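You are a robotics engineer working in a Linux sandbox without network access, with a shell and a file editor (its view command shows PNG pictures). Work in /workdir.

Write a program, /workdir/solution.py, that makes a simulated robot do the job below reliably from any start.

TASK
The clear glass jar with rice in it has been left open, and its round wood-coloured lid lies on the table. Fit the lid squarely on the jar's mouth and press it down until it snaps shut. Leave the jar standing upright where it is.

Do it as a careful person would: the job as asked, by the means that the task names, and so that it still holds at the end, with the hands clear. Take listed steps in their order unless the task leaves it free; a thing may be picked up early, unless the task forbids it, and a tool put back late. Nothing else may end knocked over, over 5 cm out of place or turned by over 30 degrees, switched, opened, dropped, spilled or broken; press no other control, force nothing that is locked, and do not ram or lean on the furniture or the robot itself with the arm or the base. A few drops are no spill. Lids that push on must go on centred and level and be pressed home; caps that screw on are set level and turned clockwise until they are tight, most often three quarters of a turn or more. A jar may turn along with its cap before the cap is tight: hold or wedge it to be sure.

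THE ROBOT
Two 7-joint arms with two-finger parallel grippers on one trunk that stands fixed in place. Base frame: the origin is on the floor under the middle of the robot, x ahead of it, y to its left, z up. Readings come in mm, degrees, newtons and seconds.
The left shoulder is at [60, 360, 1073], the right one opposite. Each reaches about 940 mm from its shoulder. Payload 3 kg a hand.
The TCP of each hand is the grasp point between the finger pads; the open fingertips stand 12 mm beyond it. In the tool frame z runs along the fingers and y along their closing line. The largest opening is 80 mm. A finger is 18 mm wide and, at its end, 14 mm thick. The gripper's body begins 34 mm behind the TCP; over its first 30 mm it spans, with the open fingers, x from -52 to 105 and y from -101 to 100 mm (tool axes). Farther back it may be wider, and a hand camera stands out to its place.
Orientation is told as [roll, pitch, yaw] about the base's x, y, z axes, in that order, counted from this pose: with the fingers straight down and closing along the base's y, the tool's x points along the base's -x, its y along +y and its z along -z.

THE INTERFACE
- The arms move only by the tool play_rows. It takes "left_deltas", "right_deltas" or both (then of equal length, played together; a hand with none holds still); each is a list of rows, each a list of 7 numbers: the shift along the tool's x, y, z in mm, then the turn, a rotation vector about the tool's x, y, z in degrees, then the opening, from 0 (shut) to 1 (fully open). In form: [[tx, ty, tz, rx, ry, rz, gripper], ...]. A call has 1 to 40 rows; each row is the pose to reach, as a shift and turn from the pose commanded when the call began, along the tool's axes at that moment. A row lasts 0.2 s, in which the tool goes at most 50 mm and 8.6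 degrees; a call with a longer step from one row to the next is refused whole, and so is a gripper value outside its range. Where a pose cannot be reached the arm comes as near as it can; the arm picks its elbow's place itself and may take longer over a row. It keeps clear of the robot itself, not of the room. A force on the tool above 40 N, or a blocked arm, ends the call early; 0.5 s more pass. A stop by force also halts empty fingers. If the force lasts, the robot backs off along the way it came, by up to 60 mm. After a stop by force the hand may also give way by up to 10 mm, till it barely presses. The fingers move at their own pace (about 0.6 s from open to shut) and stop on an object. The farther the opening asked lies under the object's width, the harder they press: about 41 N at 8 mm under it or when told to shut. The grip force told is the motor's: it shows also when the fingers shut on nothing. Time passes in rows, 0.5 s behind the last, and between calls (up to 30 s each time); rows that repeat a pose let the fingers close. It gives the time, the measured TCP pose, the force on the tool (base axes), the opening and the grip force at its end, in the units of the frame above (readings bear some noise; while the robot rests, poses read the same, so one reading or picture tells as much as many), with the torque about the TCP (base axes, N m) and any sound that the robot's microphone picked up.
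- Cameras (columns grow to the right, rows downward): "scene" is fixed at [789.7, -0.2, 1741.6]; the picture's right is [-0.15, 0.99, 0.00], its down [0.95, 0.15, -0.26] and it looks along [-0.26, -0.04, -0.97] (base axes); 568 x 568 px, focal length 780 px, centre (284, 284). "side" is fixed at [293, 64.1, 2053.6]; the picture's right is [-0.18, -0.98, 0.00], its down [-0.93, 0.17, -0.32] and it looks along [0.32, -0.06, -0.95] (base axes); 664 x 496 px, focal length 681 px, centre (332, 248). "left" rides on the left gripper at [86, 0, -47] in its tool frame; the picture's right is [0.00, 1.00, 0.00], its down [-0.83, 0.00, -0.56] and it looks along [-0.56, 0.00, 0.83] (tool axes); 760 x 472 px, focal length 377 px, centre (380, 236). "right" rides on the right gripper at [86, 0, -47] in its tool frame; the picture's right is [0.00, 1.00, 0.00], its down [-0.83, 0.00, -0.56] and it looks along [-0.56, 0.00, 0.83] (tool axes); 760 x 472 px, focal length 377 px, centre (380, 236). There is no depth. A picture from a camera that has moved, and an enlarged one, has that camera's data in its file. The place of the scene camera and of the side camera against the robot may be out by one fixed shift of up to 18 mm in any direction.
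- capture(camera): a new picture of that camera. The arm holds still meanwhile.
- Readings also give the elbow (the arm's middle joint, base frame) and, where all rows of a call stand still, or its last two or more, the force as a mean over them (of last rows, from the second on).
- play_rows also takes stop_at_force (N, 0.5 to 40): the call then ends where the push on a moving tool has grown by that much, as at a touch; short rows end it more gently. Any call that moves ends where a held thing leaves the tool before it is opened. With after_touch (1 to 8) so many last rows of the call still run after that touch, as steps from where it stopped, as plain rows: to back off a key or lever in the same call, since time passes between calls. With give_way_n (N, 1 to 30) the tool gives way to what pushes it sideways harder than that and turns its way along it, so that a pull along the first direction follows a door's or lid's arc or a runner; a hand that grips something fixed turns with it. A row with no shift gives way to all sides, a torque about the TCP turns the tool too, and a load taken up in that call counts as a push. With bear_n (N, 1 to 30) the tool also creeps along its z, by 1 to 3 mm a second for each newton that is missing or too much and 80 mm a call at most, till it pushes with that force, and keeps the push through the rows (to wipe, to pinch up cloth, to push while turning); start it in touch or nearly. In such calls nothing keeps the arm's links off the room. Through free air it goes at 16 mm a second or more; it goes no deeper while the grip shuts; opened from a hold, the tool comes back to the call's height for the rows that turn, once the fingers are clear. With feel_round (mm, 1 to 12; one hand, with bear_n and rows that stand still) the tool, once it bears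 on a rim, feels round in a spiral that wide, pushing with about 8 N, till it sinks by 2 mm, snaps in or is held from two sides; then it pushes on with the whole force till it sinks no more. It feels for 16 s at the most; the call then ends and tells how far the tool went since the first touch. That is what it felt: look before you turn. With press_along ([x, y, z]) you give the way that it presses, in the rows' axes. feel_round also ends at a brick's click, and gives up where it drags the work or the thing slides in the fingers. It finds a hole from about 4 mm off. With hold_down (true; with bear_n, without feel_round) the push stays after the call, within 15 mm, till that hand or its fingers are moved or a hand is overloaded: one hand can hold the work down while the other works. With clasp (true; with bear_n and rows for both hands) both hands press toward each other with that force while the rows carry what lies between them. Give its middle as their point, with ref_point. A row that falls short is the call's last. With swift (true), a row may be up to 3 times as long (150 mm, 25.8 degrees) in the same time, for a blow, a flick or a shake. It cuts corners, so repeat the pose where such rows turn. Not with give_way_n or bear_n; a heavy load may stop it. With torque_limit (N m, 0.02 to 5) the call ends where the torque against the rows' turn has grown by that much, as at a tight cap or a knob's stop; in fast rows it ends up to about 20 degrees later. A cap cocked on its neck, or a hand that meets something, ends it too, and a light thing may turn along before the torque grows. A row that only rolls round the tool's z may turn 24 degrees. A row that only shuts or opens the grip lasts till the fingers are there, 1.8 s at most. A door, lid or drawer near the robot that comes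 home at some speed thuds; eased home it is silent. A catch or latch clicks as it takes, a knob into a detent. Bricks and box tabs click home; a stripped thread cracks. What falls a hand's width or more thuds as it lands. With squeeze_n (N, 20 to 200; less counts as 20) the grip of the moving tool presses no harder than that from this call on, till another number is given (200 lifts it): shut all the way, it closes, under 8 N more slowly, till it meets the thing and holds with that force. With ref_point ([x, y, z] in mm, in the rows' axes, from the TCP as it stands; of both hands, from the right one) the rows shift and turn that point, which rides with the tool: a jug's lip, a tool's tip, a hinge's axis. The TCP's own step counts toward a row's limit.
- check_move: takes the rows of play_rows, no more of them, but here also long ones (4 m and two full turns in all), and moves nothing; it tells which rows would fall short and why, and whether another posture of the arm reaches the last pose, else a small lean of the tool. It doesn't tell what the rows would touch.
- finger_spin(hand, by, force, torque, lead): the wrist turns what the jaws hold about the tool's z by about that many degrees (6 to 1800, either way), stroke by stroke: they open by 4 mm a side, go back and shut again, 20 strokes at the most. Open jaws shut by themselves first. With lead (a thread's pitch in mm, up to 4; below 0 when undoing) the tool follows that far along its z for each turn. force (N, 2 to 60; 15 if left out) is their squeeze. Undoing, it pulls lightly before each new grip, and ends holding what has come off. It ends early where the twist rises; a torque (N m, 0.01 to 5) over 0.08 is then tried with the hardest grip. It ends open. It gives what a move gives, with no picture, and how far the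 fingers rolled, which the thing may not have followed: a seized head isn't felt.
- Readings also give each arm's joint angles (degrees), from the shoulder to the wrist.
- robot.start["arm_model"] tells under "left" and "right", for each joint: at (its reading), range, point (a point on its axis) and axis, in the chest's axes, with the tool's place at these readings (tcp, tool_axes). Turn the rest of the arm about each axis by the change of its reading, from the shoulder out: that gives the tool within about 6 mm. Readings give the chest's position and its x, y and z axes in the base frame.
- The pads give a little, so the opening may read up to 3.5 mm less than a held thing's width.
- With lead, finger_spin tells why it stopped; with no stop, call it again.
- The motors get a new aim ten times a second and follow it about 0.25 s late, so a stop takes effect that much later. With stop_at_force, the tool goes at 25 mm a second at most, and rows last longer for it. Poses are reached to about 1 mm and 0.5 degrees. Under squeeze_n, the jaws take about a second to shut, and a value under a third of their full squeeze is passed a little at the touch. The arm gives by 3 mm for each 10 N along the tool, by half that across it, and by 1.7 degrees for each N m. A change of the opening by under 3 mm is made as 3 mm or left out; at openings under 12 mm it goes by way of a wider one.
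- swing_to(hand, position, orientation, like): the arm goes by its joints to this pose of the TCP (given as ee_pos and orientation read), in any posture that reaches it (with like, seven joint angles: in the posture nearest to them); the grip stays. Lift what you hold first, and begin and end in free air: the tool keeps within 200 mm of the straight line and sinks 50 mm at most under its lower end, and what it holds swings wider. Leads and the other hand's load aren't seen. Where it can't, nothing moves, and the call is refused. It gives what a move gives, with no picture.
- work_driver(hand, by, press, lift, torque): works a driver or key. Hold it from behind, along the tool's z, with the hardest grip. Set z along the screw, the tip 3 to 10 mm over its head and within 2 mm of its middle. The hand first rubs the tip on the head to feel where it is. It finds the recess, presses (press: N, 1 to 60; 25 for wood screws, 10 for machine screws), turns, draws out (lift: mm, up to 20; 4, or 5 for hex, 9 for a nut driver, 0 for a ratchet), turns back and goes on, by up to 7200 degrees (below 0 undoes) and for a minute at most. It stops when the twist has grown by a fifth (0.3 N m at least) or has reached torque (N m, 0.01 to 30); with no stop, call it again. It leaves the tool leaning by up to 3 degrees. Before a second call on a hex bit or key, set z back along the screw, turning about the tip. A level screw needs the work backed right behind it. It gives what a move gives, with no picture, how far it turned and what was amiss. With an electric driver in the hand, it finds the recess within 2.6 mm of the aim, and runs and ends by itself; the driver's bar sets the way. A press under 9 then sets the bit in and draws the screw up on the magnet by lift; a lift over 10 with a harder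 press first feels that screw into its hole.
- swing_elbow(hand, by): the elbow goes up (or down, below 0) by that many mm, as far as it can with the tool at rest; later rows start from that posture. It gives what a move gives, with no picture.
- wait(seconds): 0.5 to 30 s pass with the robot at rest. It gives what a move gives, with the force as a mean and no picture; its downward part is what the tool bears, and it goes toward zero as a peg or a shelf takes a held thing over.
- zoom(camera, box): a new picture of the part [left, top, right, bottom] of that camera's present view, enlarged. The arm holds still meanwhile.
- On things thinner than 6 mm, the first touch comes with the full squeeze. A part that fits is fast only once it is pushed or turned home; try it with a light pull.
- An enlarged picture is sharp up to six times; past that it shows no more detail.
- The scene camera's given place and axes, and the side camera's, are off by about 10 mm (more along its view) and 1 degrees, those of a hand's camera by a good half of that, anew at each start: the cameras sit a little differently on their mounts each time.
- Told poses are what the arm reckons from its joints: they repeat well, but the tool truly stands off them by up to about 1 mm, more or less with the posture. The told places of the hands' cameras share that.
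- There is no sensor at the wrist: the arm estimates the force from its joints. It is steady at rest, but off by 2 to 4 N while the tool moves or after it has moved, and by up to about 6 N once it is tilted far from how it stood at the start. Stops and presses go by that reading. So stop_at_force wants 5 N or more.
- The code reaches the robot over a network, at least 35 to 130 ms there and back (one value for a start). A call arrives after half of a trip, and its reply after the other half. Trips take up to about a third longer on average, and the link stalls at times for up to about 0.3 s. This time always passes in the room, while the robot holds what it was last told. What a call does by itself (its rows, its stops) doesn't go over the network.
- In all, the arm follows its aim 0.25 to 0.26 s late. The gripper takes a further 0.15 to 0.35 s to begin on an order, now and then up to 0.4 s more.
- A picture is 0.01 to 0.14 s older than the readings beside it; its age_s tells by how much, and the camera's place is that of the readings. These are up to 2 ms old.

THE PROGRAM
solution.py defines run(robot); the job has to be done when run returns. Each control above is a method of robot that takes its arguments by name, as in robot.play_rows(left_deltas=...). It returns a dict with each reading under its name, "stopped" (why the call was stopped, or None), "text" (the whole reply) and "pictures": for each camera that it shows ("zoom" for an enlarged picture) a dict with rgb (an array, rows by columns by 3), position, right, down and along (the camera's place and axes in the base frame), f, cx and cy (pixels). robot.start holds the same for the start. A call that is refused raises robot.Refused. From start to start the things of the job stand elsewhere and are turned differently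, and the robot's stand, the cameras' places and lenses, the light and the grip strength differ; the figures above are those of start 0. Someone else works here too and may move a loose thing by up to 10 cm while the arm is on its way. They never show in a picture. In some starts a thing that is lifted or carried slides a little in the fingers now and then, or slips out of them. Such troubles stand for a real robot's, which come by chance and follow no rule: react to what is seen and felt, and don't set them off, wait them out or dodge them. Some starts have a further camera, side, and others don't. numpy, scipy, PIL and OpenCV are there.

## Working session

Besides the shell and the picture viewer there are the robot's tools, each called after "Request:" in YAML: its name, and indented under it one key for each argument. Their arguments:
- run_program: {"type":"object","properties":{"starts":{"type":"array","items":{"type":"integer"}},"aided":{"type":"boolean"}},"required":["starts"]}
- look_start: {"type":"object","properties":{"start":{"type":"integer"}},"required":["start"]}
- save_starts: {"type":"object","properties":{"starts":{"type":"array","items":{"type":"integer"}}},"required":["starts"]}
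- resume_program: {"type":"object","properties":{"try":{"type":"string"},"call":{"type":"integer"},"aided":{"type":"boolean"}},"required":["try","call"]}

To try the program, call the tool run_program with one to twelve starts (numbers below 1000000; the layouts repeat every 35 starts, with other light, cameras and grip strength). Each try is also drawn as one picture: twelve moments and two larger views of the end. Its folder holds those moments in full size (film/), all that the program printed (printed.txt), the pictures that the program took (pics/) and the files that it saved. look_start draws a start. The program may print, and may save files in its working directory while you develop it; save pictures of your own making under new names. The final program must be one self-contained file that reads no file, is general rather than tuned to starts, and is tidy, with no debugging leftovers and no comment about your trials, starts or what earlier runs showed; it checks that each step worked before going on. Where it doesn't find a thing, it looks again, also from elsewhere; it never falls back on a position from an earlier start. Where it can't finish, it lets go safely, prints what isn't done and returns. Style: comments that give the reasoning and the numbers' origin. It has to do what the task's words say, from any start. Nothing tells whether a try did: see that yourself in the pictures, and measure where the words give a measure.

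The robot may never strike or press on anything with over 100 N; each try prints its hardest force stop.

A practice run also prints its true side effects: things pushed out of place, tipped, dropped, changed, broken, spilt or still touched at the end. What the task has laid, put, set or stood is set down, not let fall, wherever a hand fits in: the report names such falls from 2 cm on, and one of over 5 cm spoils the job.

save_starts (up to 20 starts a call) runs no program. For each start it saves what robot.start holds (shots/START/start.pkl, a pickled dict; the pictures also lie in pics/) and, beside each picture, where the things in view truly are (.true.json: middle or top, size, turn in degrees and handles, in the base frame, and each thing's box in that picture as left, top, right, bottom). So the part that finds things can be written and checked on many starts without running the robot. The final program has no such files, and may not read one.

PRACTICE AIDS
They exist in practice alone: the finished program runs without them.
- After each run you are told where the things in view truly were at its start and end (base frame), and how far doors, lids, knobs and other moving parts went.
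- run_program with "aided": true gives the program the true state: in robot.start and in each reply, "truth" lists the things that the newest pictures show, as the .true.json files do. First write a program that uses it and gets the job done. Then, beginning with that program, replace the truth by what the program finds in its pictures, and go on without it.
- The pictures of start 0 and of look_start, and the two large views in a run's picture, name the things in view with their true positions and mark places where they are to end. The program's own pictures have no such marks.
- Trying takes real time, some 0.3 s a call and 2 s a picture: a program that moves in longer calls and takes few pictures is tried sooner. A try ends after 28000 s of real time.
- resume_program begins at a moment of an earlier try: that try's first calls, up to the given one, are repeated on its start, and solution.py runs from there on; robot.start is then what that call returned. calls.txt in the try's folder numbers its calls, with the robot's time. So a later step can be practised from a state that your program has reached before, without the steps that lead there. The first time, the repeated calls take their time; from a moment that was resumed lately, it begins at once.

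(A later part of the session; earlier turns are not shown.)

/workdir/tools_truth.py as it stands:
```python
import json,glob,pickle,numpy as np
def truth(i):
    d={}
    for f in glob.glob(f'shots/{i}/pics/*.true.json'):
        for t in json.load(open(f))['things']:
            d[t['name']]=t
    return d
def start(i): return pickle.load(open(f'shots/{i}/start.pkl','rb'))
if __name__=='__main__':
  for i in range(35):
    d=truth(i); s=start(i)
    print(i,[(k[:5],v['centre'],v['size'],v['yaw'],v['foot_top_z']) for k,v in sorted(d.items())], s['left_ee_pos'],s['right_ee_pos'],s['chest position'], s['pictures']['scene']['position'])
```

View /workdir/pics/a.png

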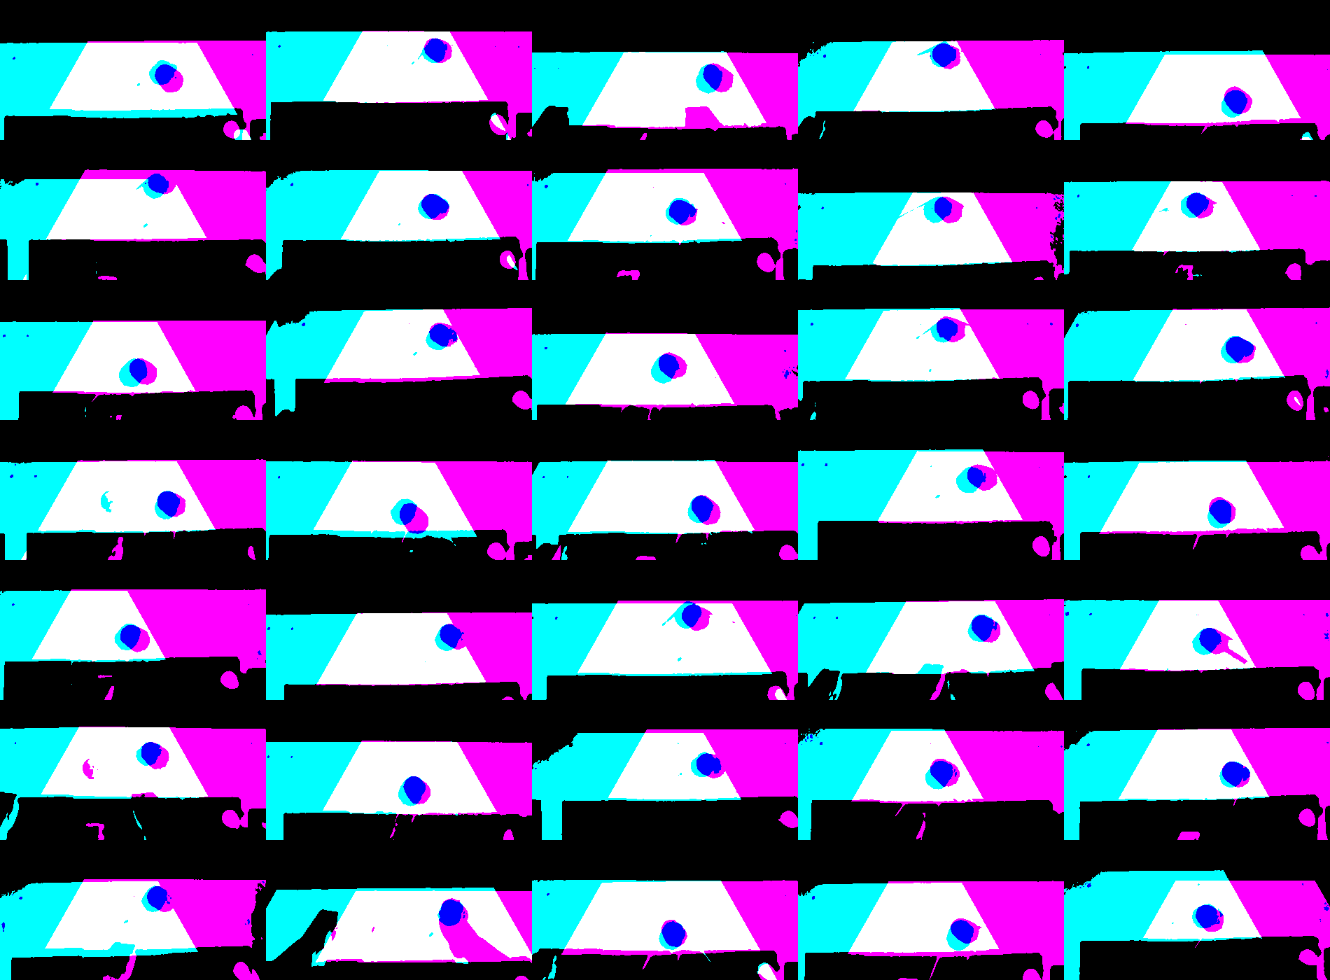

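```bash
cd /workdir && ls -la && cat motion.py
```

```text
total 104
drwxr-xr-x  7 agent agent 4096 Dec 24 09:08 .
drwxr-xr-x 22 root  root  4096 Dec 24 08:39 ..
-rw-r--r--  1 agent agent 3655 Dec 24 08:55 aided.py
-rw-r--r--  1 agent agent 3465 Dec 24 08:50 base.py
-rw-r--r--  1 agent agent 1899 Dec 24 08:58 coarse.py
-rw-r--r--  1 agent agent 3130 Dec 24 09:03 collect.py
drwxr-xr-x  2 agent agent 4096 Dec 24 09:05 data
-rw-r--r--  1 agent agent 7047 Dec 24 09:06 est.py
-rw-r--r--  1 agent agent   90 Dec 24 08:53 last.sh
-rw-r--r--  1 agent agent  371 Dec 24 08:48 mont.py
-rw-r--r--  1 agent agent 5230 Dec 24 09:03 motion.py
drwxr-xr-x  2 agent agent 4096 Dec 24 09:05 pics
drwxr-xr-x 34 agent agent 4096 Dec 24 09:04 runs
drwxr-xr-x 37 agent agent 4096 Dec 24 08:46 shots
-rw-r--r--  1 agent agent 8360 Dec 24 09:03 solution.py
drwxr-xr-x  3 agent agent 4096 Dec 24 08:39 start0
-rw-r--r--  1 agent agent  353 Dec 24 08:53 t1.py
-rw-r--r--  1 agent agent  757 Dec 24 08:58 t2.py
-rw-r--r--  1 agent agent 2431 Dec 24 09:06 t3.py
-rw-r--r--  1 agent agent  880 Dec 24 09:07 t4.py
-rw-r--r--  1 agent agent  861 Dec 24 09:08 t5.py
-rw-r--r--  1 agent agent  534 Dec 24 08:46 tools_truth.py
import numpy as np, pickle
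from scipy.spatial.transform import Rotation as Rot
UP=np.array([0,0,1.]); HANDS=('left','right'); R0=np.diag([-1.,1.,-1.])
SH={'left':np.array([60,360,1073.]),'right':np.array([60,-360,1073.])}
def rmat(o): return Rot.from_euler('xyz',o,degrees=True).as_matrix()@R0
def heading(az): return np.array([np.cos(np.radians(az)),np.sin(np.radians(az)),0])
def toolR(az,tilt):
    t=np.radians(tilt); h=heading(az)
    z=h*np.sin(t)-UP*np.cos(t); x=-h*np.cos(t)-UP*np.sin(t)
    return np.column_stack([x,np.cross(z,x),z])
def wrist(h,p,R):
    z=R[:,2]; p7=p-207*z; v=SH[h]-p7; v=v-(v@z)*z
    return p7+88*v/np.linalg.norm(v)
def stretch(poses): return max(np.linalg.norm(wrist(h,*v)-SH[h]) for h,v in poses.items())
CORNER=np.array([-9,0,12.])
def clasp(c,psi,tilt,rad,sep=160):
    out={}
    for h,s in(('left',-1),('right',1)):
        az=psi+s*sep/2; R=toolR(az,tilt)
        out[h]=(np.array(c)-rad*heading(az)-R@CORNER,R)
    return out
BALLS=np.array([[0,47,0,16],[0,-47,0,16],[0,75,-60,36],[0,-75,-60,36],[0,75,-90,36],[0,-75,-90,36],[0,25,-70,40],[0,-25,-70,40],[-38,0,-62,28],[93,0,-63,25],[0,0,-125,55],[0,0,-170,60],[0,0,-210,60]],float)
def clearance(poses,jar):
    # jar: rim centre
    best=1e9
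    for h,(p,R) in poses.items():
        w=wrist(h,p,R); d=SH[h]-w; d/=np.linalg.norm(d)
        c=np.vstack([p+BALLS[:,:3]@R.T,w,w+90*d,w+180*d]); r=np.r_[BALLS[:,3],75,70,60]
        rad=np.maximum(np.linalg.norm(c[:,:2]-jar[:2],axis=1)-50,0); up=np.maximum(c[:,2]-jar[2],0)
        best=min(best,(np.hypot(rad,up)-r).min())
    return best
def tr(r): return [(t['name'][:3],*t['centre'],t['tilt']) for t in r.get('truth',[]) if t['name'] in('lid','glass storage jar')]
def extra(r): return {k:v for k,v in r.items() if not k.startswith(('left_','right_','chest','left j','right j')) and k not in('text','truth','pictures','clock','stopped')}
def log(*a):
    with open('log.txt','a') as f: print(*a,file=f)
class Arms:
    def __init__(s,robot):
        s.robot=robot; s.last=robot.start; s.cmd={h:s.pose(h) for h in HANDS}; s.gap={h:80. for h in HANDS}
    def pose(s,h): return np.array(s.last[h+'_ee_pos']),rmat(s.last[h+'_orientation'])
    def rows(s,path):
        return {h+'_deltas':[[*map(float,s.cmd[h][1].T@(w[h][0]-s.cmd[h][0])),*map(float,Rot.from_matrix(s.cmd[h][1].T@w[h][1]).as_rotvec(degrees=True)),s.gap[h]/80] for w in path] for h in path[0]}
    def play(s,path,tag='',**kw):
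        for i in range(0,len(path),40):
            part=path[i:i+40]
            s.last=s.robot.play_rows(**s.rows(part),**kw)
            s.cmd.update(part[-1])
            log(f"{s.last['clock']:5.1f} {tag:8s}",*[f"{h[0]} e{np.round(s.pose(h)[0]-s.cmd[h][0],1).tolist()} a{np.round(Rot.from_matrix(s.cmd[h][1].T@s.pose(h)[1]).as_rotvec(degrees=True),1).tolist()} F{s.last[h+'_wrist_force']} g{s.last[h+'_finger_gap']}/{s.last[h+'_grip_force']}".replace(', ',',') for h in part[0]],str(tr(s.last)).replace('.0','').replace(' ',''),extra(s.last) or '')
            if s.last['stopped']:
                for h in part[0]: s.cmd[h]=s.pose(h)
                return False
        return True
    def move(s,goals,tag='',step=35,ang=7,nmin=1,**kw):
        n=nmin; d={}
        for h,(p,R) in goals.items():
            p0,Ra=s.cmd[h]; d[h]=(np.array(p)-p0,Rot.from_matrix(Ra.T@R).as_rotvec())
            n=max(n,int(np.ceil(np.linalg.norm(d[h][0])/step)),int(np.ceil(np.degrees(np.linalg.norm(d[h][1]))/ang)))
        return s.play([{h:(s.cmd[h][0]+t*k/n,s.cmd[h][1]@Rot.from_rotvec(rv*k/n).as_matrix()) for h,(t,rv) in d.items()} for k in range(1,n+1)],tag,**kw)
    def carry(s,a,b,tag='',step=15,**kw):
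        a=np.array(a,float);b=np.array(b,float); d=b-a
        n=int(np.ceil(max(np.linalg.norm(d[:3])/step,abs(d[3])/2.5,abs(d[4])/2.5,abs(d[5])/step,1)*1.3))+1
        u=np.arange(1,n+1)/n; u=u-np.sin(2*np.pi*u)/(2*np.pi)*0.6
        return s.play([clasp(q[:3],*q[3:]) for q in a+u[:,None]*d],tag,**kw)
def plan_pick(lid,jar,margin=0):
    best=None
    for psi in range(-30,46,3):
        P=clasp(lid,psi,30,45)
        st=max(stretch(P),stretch(clasp(lid,psi,30,22)),stretch(clasp(lid+20*UP,psi,30,22)))
        if st>690-margin: continue
        cl=clearance(P,jar)
        if cl<20+margin: continue
        cost=max(st,640)-min(cl,60)+0.3*abs(psi)
        if best is None or cost<best[0]: best=(cost,psi,st,cl)
    return best
def plan_place(c):
    best=None
    for tilt in range(30,66,5):
        for psi in range(-45,46,3):
            st=stretch(clasp(c,psi,tilt,22))
            cost=max(st,660)+0.1*abs(psi)+0.5*tilt
            if best is None or cost<best[0]: best=(cost,psi,tilt,st)
    return best
def hook(lid,az,tilt=25,back=0):
    R=toolR(az,tilt); return (lid+(40+back)*heading(az)+8*UP,R)
def plan_pull(lid,jar):
    for dist in range(30,260,20):
        opts=[]
        for az in range(-120,121,10):
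            end=lid-dist*heading(az)
            if end[0]<630 or end[0]>800: continue
            pk=plan_pick(end,jar,12)
            if not pk: continue
            for h in HANDS:
                P={h:hook(lid,az,back=15)}
                if stretch(P)<700 and clearance(P,jar)>10: opts.append((pk[0]+.01*stretch(P),h,az,dist))
        if opts: return min(opts)
```

```bash
cd /workdir && cat collect.py && cat coarse.py
```

```text
DATA=[]
def snap(robot,a,tag,cams=HANDS):
    for c in cams:
        r=robot.capture(camera=c); p=dict(r['pictures'][c])
        a.T.update({t['name']:t for t in r['truth']})
        DATA.append(dict(tag=tag,cam=c,pic=p,poses={h:a.pose(h) for h in HANDS},gap={h:a.last[h+'_finger_gap'] for h in HANDS},lid=a.T['lid'],jar=a.T['glass storage jar']))
    return np.array(a.T['lid']['centre'])+[0,0,3.5],np.array([*a.T['glass storage jar']['centre'][:2],964.])
def run(robot):
    try: run2(robot)
    finally: pickle.dump(DATA,open('data.pkl','wb'))
def run2(robot):
    a=Arms(robot); a.T={t['name']:t for t in robot.start['truth']}
    if 'lid' not in a.T: return
    lid,jar=snap(robot,a,'start')
    mid=(lid+jar)/2
    a.move({h:(np.array([mid[0]-110,mid[1]+s*190,1020]),toolR(-35*s,-15)) for h,s in(('left',1),('right',-1))},'station')
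    lid,jar=snap(robot,a,'station')
    for attempt in range(3):
        pk=plan_pick(lid,jar)
        if pk: break
        _,h,az,dist=plan_pull(lid,jar)
        a.gap[h]=60
        p,R=hook(lid,az,back=25)
        a.move({h:(np.r_[p[:2]-60*heading(az)[:2],1040],R),'left':(np.array([520,260,1100.]),R0)},'over')
        a.move({h:(p+30*UP,R)},'down')
        snap(robot,a,'hook',(h,))
        a.move({h:(p,R)},'down',step=10)
        a.move({h:(p-(dist+17)*heading(az),R)},'pull',step=10)
        a.move({h:(a.cmd[h][0]+8*heading(az),R)},'off',step=10)
        a.move({h:(np.r_[a.cmd[h][0][:2],1040],R)},'up')
        lid,jar=snap(robot,a,'pulled',(h,))
    psi=pk[1]
    a.gap={h:76 for h in HANDS}
    a.move(clasp(lid+190*UP,psi,30,100),'over')
    lid,jar=snap(robot,a,'hover')
    a.move(clasp(lid+190*UP,psi,30,45),'over')
    a.move(clasp(lid+35*UP,psi,30,45),'down')
    lid,jar=snap(robot,a,'low')
    a.move(clasp(lid,psi,30,42),'down',step=10)
    a.move(clasp(lid,psi,30,24),'squeeze',step=3)
    q=[*(lid+15*UP),psi,30,24]
    a.carry([*lid,psi,30,24],q,'lift',step=5)
    snap(robot,a,'lifted')
    q2=[*lid[:2],1000,psi,30,24]
    a.carry(q,q2,'lift'); q=q2
    _,psi2,t2,st=plan_place(jar+36*UP)
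    q2=[*(jar+32*UP),psi2,t2,24]
    a.carry(q,q2,'carry'); q=q2
    l2,jar=snap(robot,a,'above')
    q2=[*(np.array(q[:3])+jar+9*UP-l2),*q[3:]]
    a.carry(q,q2,'lower',step=4); q=q2
    snap(robot,a,'in')
    for k in range(3):
        if a.move(clasp(q[:3],psi2,t2,45),'open',step=3): break
    a.move(clasp(np.array(q[:3])+10*UP,psi2,t2,70),'away')
    snap(robot,a,'released')
    a.move(clasp(np.array(q[:3])+50*UP,psi2,t2,110),'away')
    h='left'; a.gap[h]=0
    d=jar-SH[h]; az=np.degrees(np.arctan2(d[1],d[0]))
    for t in range(0,40,5):
        R=toolR(az,t)
        if stretch({h:(jar+60*UP,R)})<690: break
    a.move({'right':(jar+40*UP-150*heading(60),toolR(60,40))},'away')
    a.move({h:(jar+50*UP,R)},'over')
    a.move({h:(jar+12*UP,R)},'press',step=3)
    a.move({h:(jar+80*UP,R)},'up')
    snap(robot,a,'pressed',('right',))
    pic=DATA[-1]['pic']; d=jar-pic['position']; u=pic['cx']+pic['f']*d@pic['right']/(d@pic['along']); v=pic['cy']+pic['f']*d@pic['down']/(d@pic['along'])
    robot.zoom(camera='right',box=[int(u-95),int(v-55),int(u+95),int(v+55)])
import numpy as np, cv2
def project(pic,pts):
    d=pts-pic['position']; z=d@pic['along']; z=np.where(z>1,z,np.nan)
    return np.stack([pic['cx']+pic['f']*(d@pic['right'])/z-.5,pic['cy']+pic['f']*(d@pic['down'])/z-.5],-1)
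def sample(img,uv):
    uv=np.nan_to_num(uv,nan=-9).clip(-9,9999).astype(np.float32)
    return cv2.remap(img,uv[...,0],uv[...,1],cv2.INTER_LINEAR,borderMode=cv2.BORDER_CONSTANT,borderValue=(np.nan,)*3)
def yellow(rgb):
    f=cv2.GaussianBlur(rgb.astype(np.float32),(0,0),1.0)+6
    return np.log((f[...,0]+2*f[...,1])/(3*f[...,2]))
CELL=3.
def search(pic,kind,table=800):
    xs,ys=np.arange(420,1020,CELL),np.arange(-570,570,CELL)
    g=np.stack([*np.meshgrid(xs,ys,indexing='ij'),np.full((len(xs),len(ys)),table+(20 if kind=='lid' else 25))],-1)
    uv=project(pic,g)
    scale=pic['f']/max(pic['position'][2]-table,150)
    if kind=='lid':
        m=sample(yellow(pic['rgb']),uv); rin,rout=40,63
    else:
        l=np.log(pic['rgb'].astype(np.float32).mean(2)+15)
        s=np.clip(.6*scale,.6,3)
        gx=cv2.Sobel(cv2.GaussianBlur(l,(0,0),s),-1,1,0)/8*s; gy=cv2.Sobel(cv2.GaussianBlur(l,(0,0),s),-1,0,1)/8*s
        a,b,c=[cv2.GaussianBlur(v,(0,0),3*s) for v in(gx*gx,gx*gy,gy*gy)]
        e=np.sqrt(np.maximum((a+c)/2-np.sqrt((a-c)**2/4+b*b),0))
        m=sample(np.log(e+.004).astype(np.float32),uv); rin,rout=24,72
    n=24; ang=np.arange(n)*2*np.pi/n; pad=26
    M=np.pad(cv2.GaussianBlur(m,(3,3),0),pad,constant_values=np.nan)
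    def ring(r): return np.stack([M[pad+i:pad+i+m.shape[0],pad+j:pad+j+m.shape[1]] for i,j in np.rint(r/CELL*np.c_[np.cos(ang),np.sin(ang)]).astype(int)])
    step=np.nan_to_num(np.minimum(ring(rin),ring(rin/2))-ring(rout),nan=0)
    step.sort(0)
    sc=cv2.GaussianBlur(step[3:12].mean(0),(0,0),1.5)
    i,j=np.unravel_index(sc.argmax(),sc.shape)
    far=np.linalg.norm(g-g[i,j],axis=-1)>70
    return g[i,j,:2],sc[i,j],sc[far].max()
```

```bash
cd /workdir && cat est.py && cat t3.py && cat t5.py
```

```text
import numpy as np, cv2
from scipy.spatial.transform import Rotation as Rot
from coarse import project,sample,yellow,search
MOUNT={'left':slice(0,6),'right':slice(6,12)}; LID=slice(12,17); JAR=slice(17,19); TABLE=19
def turn(v): return Rot.from_rotvec(v,degrees=True).as_matrix()
def corrected(pic,e):
    A=np.column_stack([pic['right'],pic['down'],pic['along']]); B=A@turn(e[3:])
    return {**pic,'position':pic['position']+A@e[:3],'right':B[:,0],'down':B[:,1],'along':B[:,2]}
def frame(x,thing):
    if thing=='lid':
        l=x[LID]; return np.array([l[0],l[1],x[TABLE]+l[2]]),turn([l[3],l[4],0])
    return np.array([*x[JAR],x[TABLE]]),np.eye(3)
PAR=dict(s0=3.,s1=7.,rs=46.,rp=45.5,fil=2.,zb=10.)
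def lid_edges(eye):
    P=PAR; D,az=np.hypot(*eye[:2]),np.arctan2(eye[1],eye[0]); out=[]
    def add(phi,r,z,nr,nz,k,upright=False):
        phi,r,z,nr,nz=np.broadcast_arrays(phi,r,z,nr,nz); c,s=np.cos(az+phi),np.sin(az+phi); o=0*c
        out.append(np.c_[r*c,r*s,z,nr*c,nr*s,nz,*((o,o,o+1) if upright else(-s,c,o)),o+k])
    phi=np.radians(np.arange(-178,180,4.))
    def view(r,z): return D*np.cos(phi)-r,eye[2]-z+0*phi
    f=P['fil']; vr,vz=view(50-f,25-f); m=vr*vz<0; n=np.hypot(vr,vz); nr,nz=abs(vz/n)[m],abs(vr/n)[m]
    add(phi[m],50-f+f*nr,25-f+f*nz,nr,nz,0)
    vr,vz=view(50,10); m=(vr>0)&(vz>.9*vr); add(phi[m],49.8,P['zb']+.2,1,-1,1)
    vr,vz=view(46,5); m=(vr>20)&(vz<.5*vr)&(vz>-vr); add(phi[m],P['rs'],P['s1'],0,-1,2)
    m=(vr>20)&(abs(vz)<.8*vr); add(phi[m],P['rs'],P['s0'],0,1,3)
    vr,vz=view(45,0); m=(vr*vz>0)&((vz<0)|(vz<.8*vr)); add(phi[m],P['rp']-.5,0,1,-1,4)
    if D>1.2*abs(eye[2]):
        for s in(-1,1):
            add(s*np.arccos(50/D),50,np.arange(11.5,22,1.5),1,0,5,True)
            add(s*np.arccos(45.5/D),P['rp'],np.array([1.5,8.]),1,0,6,True) if abs(eye[2]-5)<.15*D else 0
    return np.vstack(out)
def jar_edges(eye):
    D,az=np.hypot(*eye[:2]),np.arctan2(eye[1],eye[0]); out=[]
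    for s in(-1,1):
        a=az+s*np.arccos(min(50/D,1)); c,s_=np.cos(a),np.sin(a)
        out+=[[50*c,50*s_,z,c,s_,0,0,0,1,s>0] for z in np.arange(46,152,3.)]
    return np.array(out)
def feature(pic,thing):
    key='grad_'+thing
    if key not in pic:
        F=yellow(pic['rgb']) if thing=='lid' else -np.log(cv2.GaussianBlur(pic['rgb'].astype(np.float32).mean(2),(0,0),.8)+10)
        g=np.dstack([cv2.Sobel(F,-1,1,0),cv2.Sobel(F,-1,0,1)])/8
        pic[key]=g
    return pic[key]
def fingers(cam):
    p,R,gap=cam['hand']; m=np.zeros(cam['rgb'].shape[:2],np.uint8)
    for s in(-1,1):
        box=np.array([[x,s*y,z] for x in(-9.5,9.5) for y in(gap/2-.5,gap/2+18) for z in(-36,12.5)])
        cv2.fillConvexPoly(m,cv2.convexHull(np.rint(project(cam,p+box@R.T)).astype(np.int32)),1)
    return cv2.dilate(m,np.ones((5,5),np.uint8))>0
THR={'lid':.025,'jar':.012}
class Est:
    def __init__(s):
        s.x=np.zeros(20); s.x[TABLE]=800
        s.P=np.diag(np.r_[[4,4,6,.5,.5,.5]*2,[30,30,.1,.1,.1],[30,30],5]**2.)
    def reset(s,part,val,sig):
        s.x[part]=val; s.P[part,:]=0; s.P[:,part]=0; s.P[part,part]=np.diag(np.square(sig))
    def cam(s,pic): return corrected(pic,s.x[MOUNT[pic['name']]])
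    def fit(s,pics,thing,trials=None,widths=(4,2,1,.7)):
        n=len(s.x); part=LID if thing=='lid' else JAR
        x0=np.r_[s.x,np.zeros(6*len(pics))]; P=np.diag(np.r_[np.zeros(n),[.6,.6,.6,.08,.08,.08]*len(pics)]**2); P[:n,:n]=s.P
        info=np.linalg.inv(P); x=x0.copy()
        cam=lambda x,k:corrected(pics[k],x[MOUNT[pics[k]['name']]]+x[n+6*k:n+6*k+6])
        grads=[np.where(fingers(cam(x,k))[...,None],np.nan,feature(p,thing)).astype(np.float32) for k,p in enumerate(pics)]
        def outline(x,k):
            o,R=frame(x,thing); c=cam(x,k); E=(lid_edges if thing=='lid' else jar_edges)((c['position']-o)@R)
            pr=lambda q:project(c,o+q@R.T)
            u=pr(E[:,:3]); t=pr(E[:,:3]+.1*E[:,6:9])-u; ln=np.linalg.norm(t,axis=1); t/=ln[:,None]+1e-9
            nv=t[:,::-1]*[1,-1]; nv*=np.sign(((pr(E[:,:3]+.1*E[:,3:6])-u)*nv).sum(1))[:,None]
            sc=c['f']/np.linalg.norm(o+E[:,:3]@R.T-c['position'],axis=1)
            ok=np.isfinite(sample(grads[k],u[None])[0,:,0])&(ln>.035*sc)
            return E[ok],u[ok],t[ok],nv[ok],sc[ok]
        if trials is not None:
            O=[outline(x,k) for k in range(len(pics))]
            if sum(len(o[0]) for o in O)<10: return 0
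            def score(T):
                o,R=frame(x,thing); tot=0
                for k,(E,u,t,nv,sc) in enumerate(O):
                    if not len(E): continue
                    q=E[:,:3]@R.T; D=np.zeros((len(T),6)); D[:,:T.shape[1]]=T
                    g=sample(grads[k],project(cam(x,k),o+q+D[:,None,:3]+np.cross(np.radians(D[:,None,3:]),q)))
                    tot=tot+np.nansum(np.tanh(-(g*nv).sum(-1)/THR[thing]/1.5),1)
                return tot
            x[part]+=trials[score(trials).argmax()]
        for w in widths:
            M=[]
            for k in range(len(pics)):
                E,u,t,nv,sc=outline(x,k)
                if not len(E): continue
                d=np.linspace(-2.5,2.5,51)*np.maximum(w*sc,1.5)[:,None]
                base=u[:,None]+d[...,None]*nv[:,None]
                r=np.mean([-(sample(grads[k],base+(a*sc[:,None]*t)[:,None])*nv[:,None]).sum(-1) for a in(-1,-.5,0,.5,1)],0)
                r=np.nan_to_num(r,nan=9); peak=(r>np.roll(r,1,1))&(r>=np.roll(r,-1,1))&(r<9); peak[:,[0,-1]]=False
                r=r*peak; j=(r*np.exp(-.5*np.linspace(-2.5,2.5,51)**2)).argmax(1); i=np.arange(len(j))
                M.append((k,E,base[i,j],nv,sc,r[i,j]))
            if sum(len(m[1]) for m in M)<10: return 0
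            def res(x):
                o,R=frame(x,thing)
                return np.concatenate([((project(cam(x,k),o+E[:,:3]@R.T)-u)*nv).sum(1) for k,E,u,nv,_,_ in M])
            sc=np.concatenate([m[4] for m in M]); found=np.concatenate([m[5] for m in M])>THR[thing]
            r=res(x); J=np.column_stack([(res(x+.01*e)-r)/.01 for e in np.eye(len(x))])
            dx=np.zeros(len(x)); noise=np.maximum(.7*sc,1.2)
            for c in(1.5,1,.7,.5,.5,.5):
                W=found/(1+((r+J@dx)/np.maximum(c*w*sc,.8))**2)**2/noise**2
                H=info+J.T@(W[:,None]*J); dx=np.linalg.solve(H,info@(x0-x)-J.T@(W*r))
            x=x+dx
        r=r+J@dx; good=found&(abs(r)<noise); q=good.mean()
        s.dbg=dict(r=r/sc,good=good,kind=np.concatenate([m[1][:,9] for m in M]),M=M,chi=(x-x0)@info@(x-x0),nuis=x[n:])
        if q>.5: s.x=x[:n]; s.P=np.linalg.inv(H)[:n,:n]
        return q
def grid(*axes): return np.stack(np.meshgrid(*[np.arange(-a,a+1e-6,b) for a,b in axes],indexing='ij'),-1).reshape(-1,len(axes))
def held(poses,gaps,table):
    pts=np.array([poses[h][0]+poses[h][1]@[-9,s*gaps[h]/2,12] for h in poses for s in(-1,1)])
    c=np.linalg.lstsq(np.c_[2*pts[:,:2],np.ones(4)],(pts[:,:2]**2).sum(1),rcond=None)[0][:2]
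    pl=np.linalg.lstsq(np.c_[pts[:,:2]-c,np.ones(4)],pts[:,2],rcond=None)[0]
    tilt=np.degrees([pl[1],-pl[0]]); o=np.r_[c,pl[2]-table]-turn([*tilt,0])@[0,0,16.5]
    return np.r_[o,tilt],np.linalg.norm(pts[:,:2]-c,axis=1)
from est import *
import est,pickle,glob,sys,time
np.set_printoptions(precision=1,suppress=True,linewidth=200)
R={};Q={};ER={}
ests={}
for f in sorted(glob.glob('data/*.pkl')):
    D=pickle.load(open(f,'rb')); e=Est(); tags=list(dict.fromkeys(d['tag'] for d in D))
    for d in D: d['pic'].update(name=d['cam'],hand=(*d['poses'][d['cam']],d['gap'][d['cam']]))
    def rec(tag,thing,q,d):
        Q.setdefault((tag,thing),[]).append((q,e.dbg['chi']))
        o,Rm=frame(e.x,thing); c=o+Rm@[0,0,12.5 if thing=='lid' else 82]
        if q>.5: ER.setdefault((tag,thing),[]).append(c-d[thing]['centre'])
        g=e.dbg
        for k in set(g['kind']): R.setdefault((thing,tag,int(k)),[]).append((np.median(g['r'][g['kind']==k]),g['good'][g['kind']==k].mean()))
    for tag in tags:
        ds=[d for d in D if d['tag']==tag]; pics=[d['pic'] for d in ds]; d=ds[-1]
        if tag in('start','pulled'):
            p,sc,_=search(e.cam(pics[-1]),'lid'); e.reset(LID,[*p,0,0,0],[20,20,.1,.1,.1])
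        if tag=='start':
            p,sc,_=search(e.cam(pics[0]),'jar'); e.reset(JAR,p,[20,20])
        if tag in('start','station','hook','pulled','hover','low'):
            for p in pics[::-1]: rec(tag,'lid',e.fit([p],'lid',grid((16,1),(16,1),(0,1),(0,1),(0,1))),d)
        else:
            if tag in('lifted','above','in'):
                v,rr=held(d['poses'],d['gap'],e.x[TABLE]); e.reset(LID,v,[1.5,1.5,4,4,4])
                o,Rm=frame(e.x,'lid'); ER.setdefault((tag,'held'),[]).append(np.r_[o+Rm@[0,0,12.5]-d['lid']['centre'],rr.mean()])
            else: e.reset(LID,[*e.x[JAR],155.5,0,0],[4,4,4,4,4])
            rec(tag,'lid',e.fit(pics,'lid',grid((0,1),(0,1),(8,.5),(8,1),(8,1))),d)
            if tag!='lifted':
                if tag=='above': e.reset(JAR,e.x[JAR],[20,20])
                rec(tag,'jar',e.fit(pics,'jar',grid((20,.5),(20,.5)),(1,.7)),d)
                ER.setdefault((tag,'rel'),[]).append(np.r_[ER[tag,'lid'][-1]-ER[tag,'jar'][-1],e.x[LID][2:]])
    print(f,e.x[:12],e.x[TABLE].round(1))
for k,v in ER.items(): print(k,len(v),'mean',np.mean(v,0),'sd',np.std(v,0),'max',np.abs(v).max(0)[:3],*(('q',np.sort(np.array(Q[k])[:,0]*100)[:4].round(),round(np.median(Q[k],0)[0],2),'chi',np.percentile(np.array(Q[k])[:,1],[50,100])) if k in Q else ()))
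for t in('station','hover','low','above','released'): print(t,{k[0][0]+str(k[2]):tuple(np.round(np.mean(v,0),2).tolist()) for k,v in sorted(R.items()) if k[1]==t})
from coarse import *
from tools_truth import *
from scipy import ndimage as ni
ims=[]
xs,ys=np.arange(420,1020,CELL),np.arange(-570,570,CELL)
g=np.stack([*np.meshgrid(xs,ys,indexing='ij'),np.full((len(xs),len(ys)),800.)],-1)
for i in range(35):
    s=start(i); lid,_,_=search(s['pictures']['right'],'lid'); r=np.linalg.norm(g[...,:2]-lid,axis=-1)
    bare=r<55; out=[]
    for cam in('left','right'):
        pic=s['pictures'][cam]; f=cv2.GaussianBlur(pic['rgb'].astype(np.float32),(0,0),2)+1
        m=sample(np.log(f[...,0]/f[...,1]),project(pic,g))
        ref=np.nanpercentile(m[(r>60)&(r<150)],60)
        bare|=m>ref-.065; out.append(m>ref-.065)
    ims.append(cv2.resize((np.dstack([out[0],out[1],ni.binary_fill_holes(bare)])*255).astype(np.uint8),(266,140)))
cv2.imwrite('pics/a.png',np.vstack([np.hstack(ims[i:i+5]) for i in range(0,35,5)])[...,::-1])
```

```bash
cd /workdir && cat mont.py tools_truth.py t4.py last.sh && ls runs | tail -5 && ls runs/$(ls -t runs | head -1) && cat runs/$(ls -t runs | head -1)/log.txt | cut -c1-330 && python mont.py pics/a.png 2 760 start0/pics/000_scene.png start0/pics/000_side.png start0/pics/000_left.png start0/pics/000_right.png
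```

```text
import sys
from PIL import Image
out,cols,W=sys.argv[1],int(sys.argv[2]),int(sys.argv[3]); fs=sys.argv[4:]
ims=[Image.open(f).convert('RGB') for f in fs]
ims=[i.resize((W,int(i.height*W/i.width))) for i in ims]
H=max(i.height for i in ims); rows=-(-len(ims)//cols)
M=Image.new('RGB',(W*cols,H*rows))
for k,i in enumerate(ims): M.paste(i,(k%cols*W,k//cols*H))
M.save(out)
import json,glob,pickle,numpy as np
def truth(i):
    d={}
    for f in glob.glob(f'shots/{i}/pics/*.true.json'):
        for t in json.load(open(f))['things']:
            d[t['name']]=t
    return d
def start(i): return pickle.load(open(f'shots/{i}/start.pkl','rb'))
if __name__=='__main__':
  for i in range(35):
    d=truth(i); s=start(i)
    print(i,[(k[:5],v['centre'],v['size'],v['yaw'],v['foot_top_z']) for k,v in sorted(d.items())], s['left_ee_pos'],s['right_ee_pos'],s['chest position'], s['pictures']['scene']['position'])
exec(open('t3.py').read().replace("sorted(glob.glob('data/*.pkl'))","['data/19.pkl']").replace("        g=e.dbg\n","        g=e.dbg; draw(tag,thing,q,g)\n").replace("R={};","""
ims=[]
def draw(tag,thing,q,g):
    i=0
    for k,E,u,nv,sc,r in g['M']:
        pic=p if tag in('start','station','hook','pulled','hover','low') else pics[k]
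        im=pic['rgb'].copy()
        for uu,ok in zip(u,g['good'][i:]): cv2.circle(im,tuple(np.rint(uu).astype(int).tolist()),1,(0,255,0) if ok else (255,0,0),-1)
        i+=len(u); c=np.clip(np.rint((u.min(0)+u.max(0))/2).astype(int),[190,110],[570,362]); im=im[c[1]-110:c[1]+110,c[0]-190:c[0]+190].copy()
        cv2.putText(im,f"{tag} {pic['name']} {q:.2f}",(5,15),0,.5,(0,255,0)); ims.append(im)
R={};""").split("for k,v in ER")[0])
ims=ims[:12]
cv2.imwrite('pics/a.png',np.vstack([np.hstack(ims[i:i+4]) for i in range(0,12,4)])[...,::-1])
# usage: last.sh N  -> dirs of last N runs
ls -d runs/* | sort -t/ -k2 -n | tail -${1:-1}
009_start40
009_start47
009_start67
009_start68
009_start69
calls.txt
data.pkl
film
film.png
log.txt
pics
printed.txt
solution.py
  2.1 station  l e[0.5,-0.3,0.1] a[0.1,0.1,-0.0] F[0.5,-0.5,0.3] g80.1/0.1 r e[0.1,-0.3,-0.8] a[0.1,-0.1,-0.1] F[-0.3,1.9,-0.6] g80.1/0.1 [('gla',654,173,882,0),('lid',700,-120,813,0)] 
  6.2 over     l e[-0.1,0.0,0.0] a[-0.0,-0.1,-0.2] F[0.5,-0.4,0.7] g75.9/0.1 r e[0.6,0.9,0.6] a[0.3,-0.1,0.1] F[2.7,-1.9,-1.2] g75.9/0.0 [('gla',654,173,882,0),('lid',700,-120,813,0)] 
  8.2 over     l e[-0.8,0.2,0.2] a[-0.0,-0.1,-0.2] F[0.5,-0.2,-0.6] g75.9/0.2 r e[0.6,0.0,-0.4] a[0.2,-0.1,0.1] F[1.9,-0.3,-3.1] g75.9/0.0 [('gla',654,173,882,0),('lid',700,-120,813,0)] 
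  9.8 down     l e[-0.1,-0.2,1.0] a[0.0,-0.2,-0.1] F[-0.3,0.1,-0.4] g75.9/0.1 r e[-0.0,0.3,0.7] a[0.2,-0.1,0.0] F[2.8,-0.4,-0.3] g75.9/0.1 [('gla',654,173,882,0),('lid',700,-120,813,0)] 
 11.3 down     l e[0.4,-0.5,0.8] a[-0.0,-0.1,-0.2] F[0.4,-0.2,-0.3] g75.9/0.1 r e[0.7,0.0,0.3] a[0.3,-0.1,0.1] F[2.9,-0.4,1.5] g75.9/0.0 [('gla',654,173,882,0),('lid',700,-120,813,0)] 
 13.1 squeeze  l e[-1.7,3.5,-0.7] a[0.1,0.3,-0.3] F[-8.5,9.0,0.6] g76.7/2.7 r e[4.9,-7.0,0.9] a[0.7,0.3,0.6] F[9.2,-8.9,-1.0] g77.3/3.8 [('gla',654,173,882,0),('lid',703,-121,814,1)] 
 14.7 lift     l e[-1.7,3.5,-2.0] a[0.1,0.4,-0.4] F[-7.5,8.1,-1.3] g77.0/3.1 r e[4.8,-6.1,1.3] a[0.7,0.4,0.5] F[9.7,-9.4,-3.0] g77.3/5.4 [('gla',654,173,882,0),('lid',703,-121,828,2)] 
 18.6 lift     l e[-1.4,2.8,-1.7] a[0.1,0.3,-0.2] F[-7.7,7.8,-1.0] g77.6/6.0 r e[4.0,-5.9,0.7] a[0.5,0.4,0.4] F[8.3,-7.5,-4.1] g78.4/8.5 [('gla',654,173,882,0),('lid',703,-121,996,1)] 
 24.7 carry    l e[1.5,5.1,0.9] a[-0.3,0.3,-0.4] F[1.9,8.7,-0.8] g78.1/7.5 r e[2.4,-4.7,-0.9] a[0.0,0.2,0.1] F[1.5,-12.1,-2.1] g78.1/7.6 [('gla',654,173,882,0),('lid',657,173,991,3)] 
 27.2 lower    l e[1.4,5.3,1.3] a[-0.4,0.3,-0.3] F[0.8,10.3,0.1] g78.1/7.6 r e[2.0,-4.5,0.0] a[0.3,0.1,0.1] F[2.6,-9.7,0.4] g78.1/7.6 [('gla',654,173,882,0),('lid',654,173,970,3)] 
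 28.7 open     l e[1.2,-9.8,0.3] a[-0.1,0.0,0.0] F[1.7,-1.5,-0.9] g75.9/0.0 r e[1.9,10.0,-0.7] a[0.1,-0.1,-0.1] F[1.3,2.0,-0.6] g75.9/0.1 [('gla',654,173,882,0),('lid',654,173,968,0)] {'stopped in row 5 (left hand)': 'the held thing left the tool; the commanded pose is now the measured one'}
 30.1 open     l e[0.1,-0.1,-0.1] a[-0.1,0.0,0.0] F[0.8,-1.1,-0.9] g75.9/0.1 r e[0.4,-0.2,-0.4] a[0.1,-0.1,0.0] F[0.4,1.3,-1.7] g75.9/0.0 [('gla',654,173,882,0),('lid',654,173,968,0)] 
 31.1 away     l e[-0.3,-0.3,0.3] a[-0.1,0.0,0.0] F[0.8,-1.1,-0.3] g75.9/0.1 r e[-0.5,-0.2,0.7] a[0.1,-0.2,-0.1] F[2.0,2.7,-2.5] g75.9/0.0 [('gla',654,173,882,0),('lid',654,173,968,0)] 
 32.2 away     l e[0.1,-0.3,-0.5] a[-0.1,0.0,0.0] F[0.1,-2.1,-1.0] g75.9/0.0 r e[-0.1,0.1,-0.7] a[0.2,-0.1,0.0] F[2.4,-0.8,-4.4] g75.9/0.0 [('gla',654,173,882,0),('lid',654,173,968,0)] 
 33.6 away     r e[0.4,-0.7,-0.2] a[0.2,-0.0,-0.1] F[3.1,-0.7,-2.4] g75.9/0.1 [('gla',654,173,882,0),('lid',654,173,968,0)] 
 36.4 over     l e[0.2,0.1,-0.1] a[-0.1,-0.1,-0.2] F[0.2,-2.2,-0.2] g0.0/27.8 [('gla',654,173,882,0),('lid',654,173,968,0)] 
 39.5 press    l e[1.1,-0.1,16.1] a[-0.2,-0.3,-0.1] F[-9.2,1.3,31.8] g0.0/28.4 [('gla',654,173,882,0),('lid',654,173,967,0)] {'heard': 'snap'}
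 40.5 up       l e[0.0,-0.3,0.0] a[-0.1,-0.1,-0.1] F[0.6,-0.7,0.0] g0.0/28.0 [('gla',654,173,882,0),('lid',654,173,967,0)] 
```

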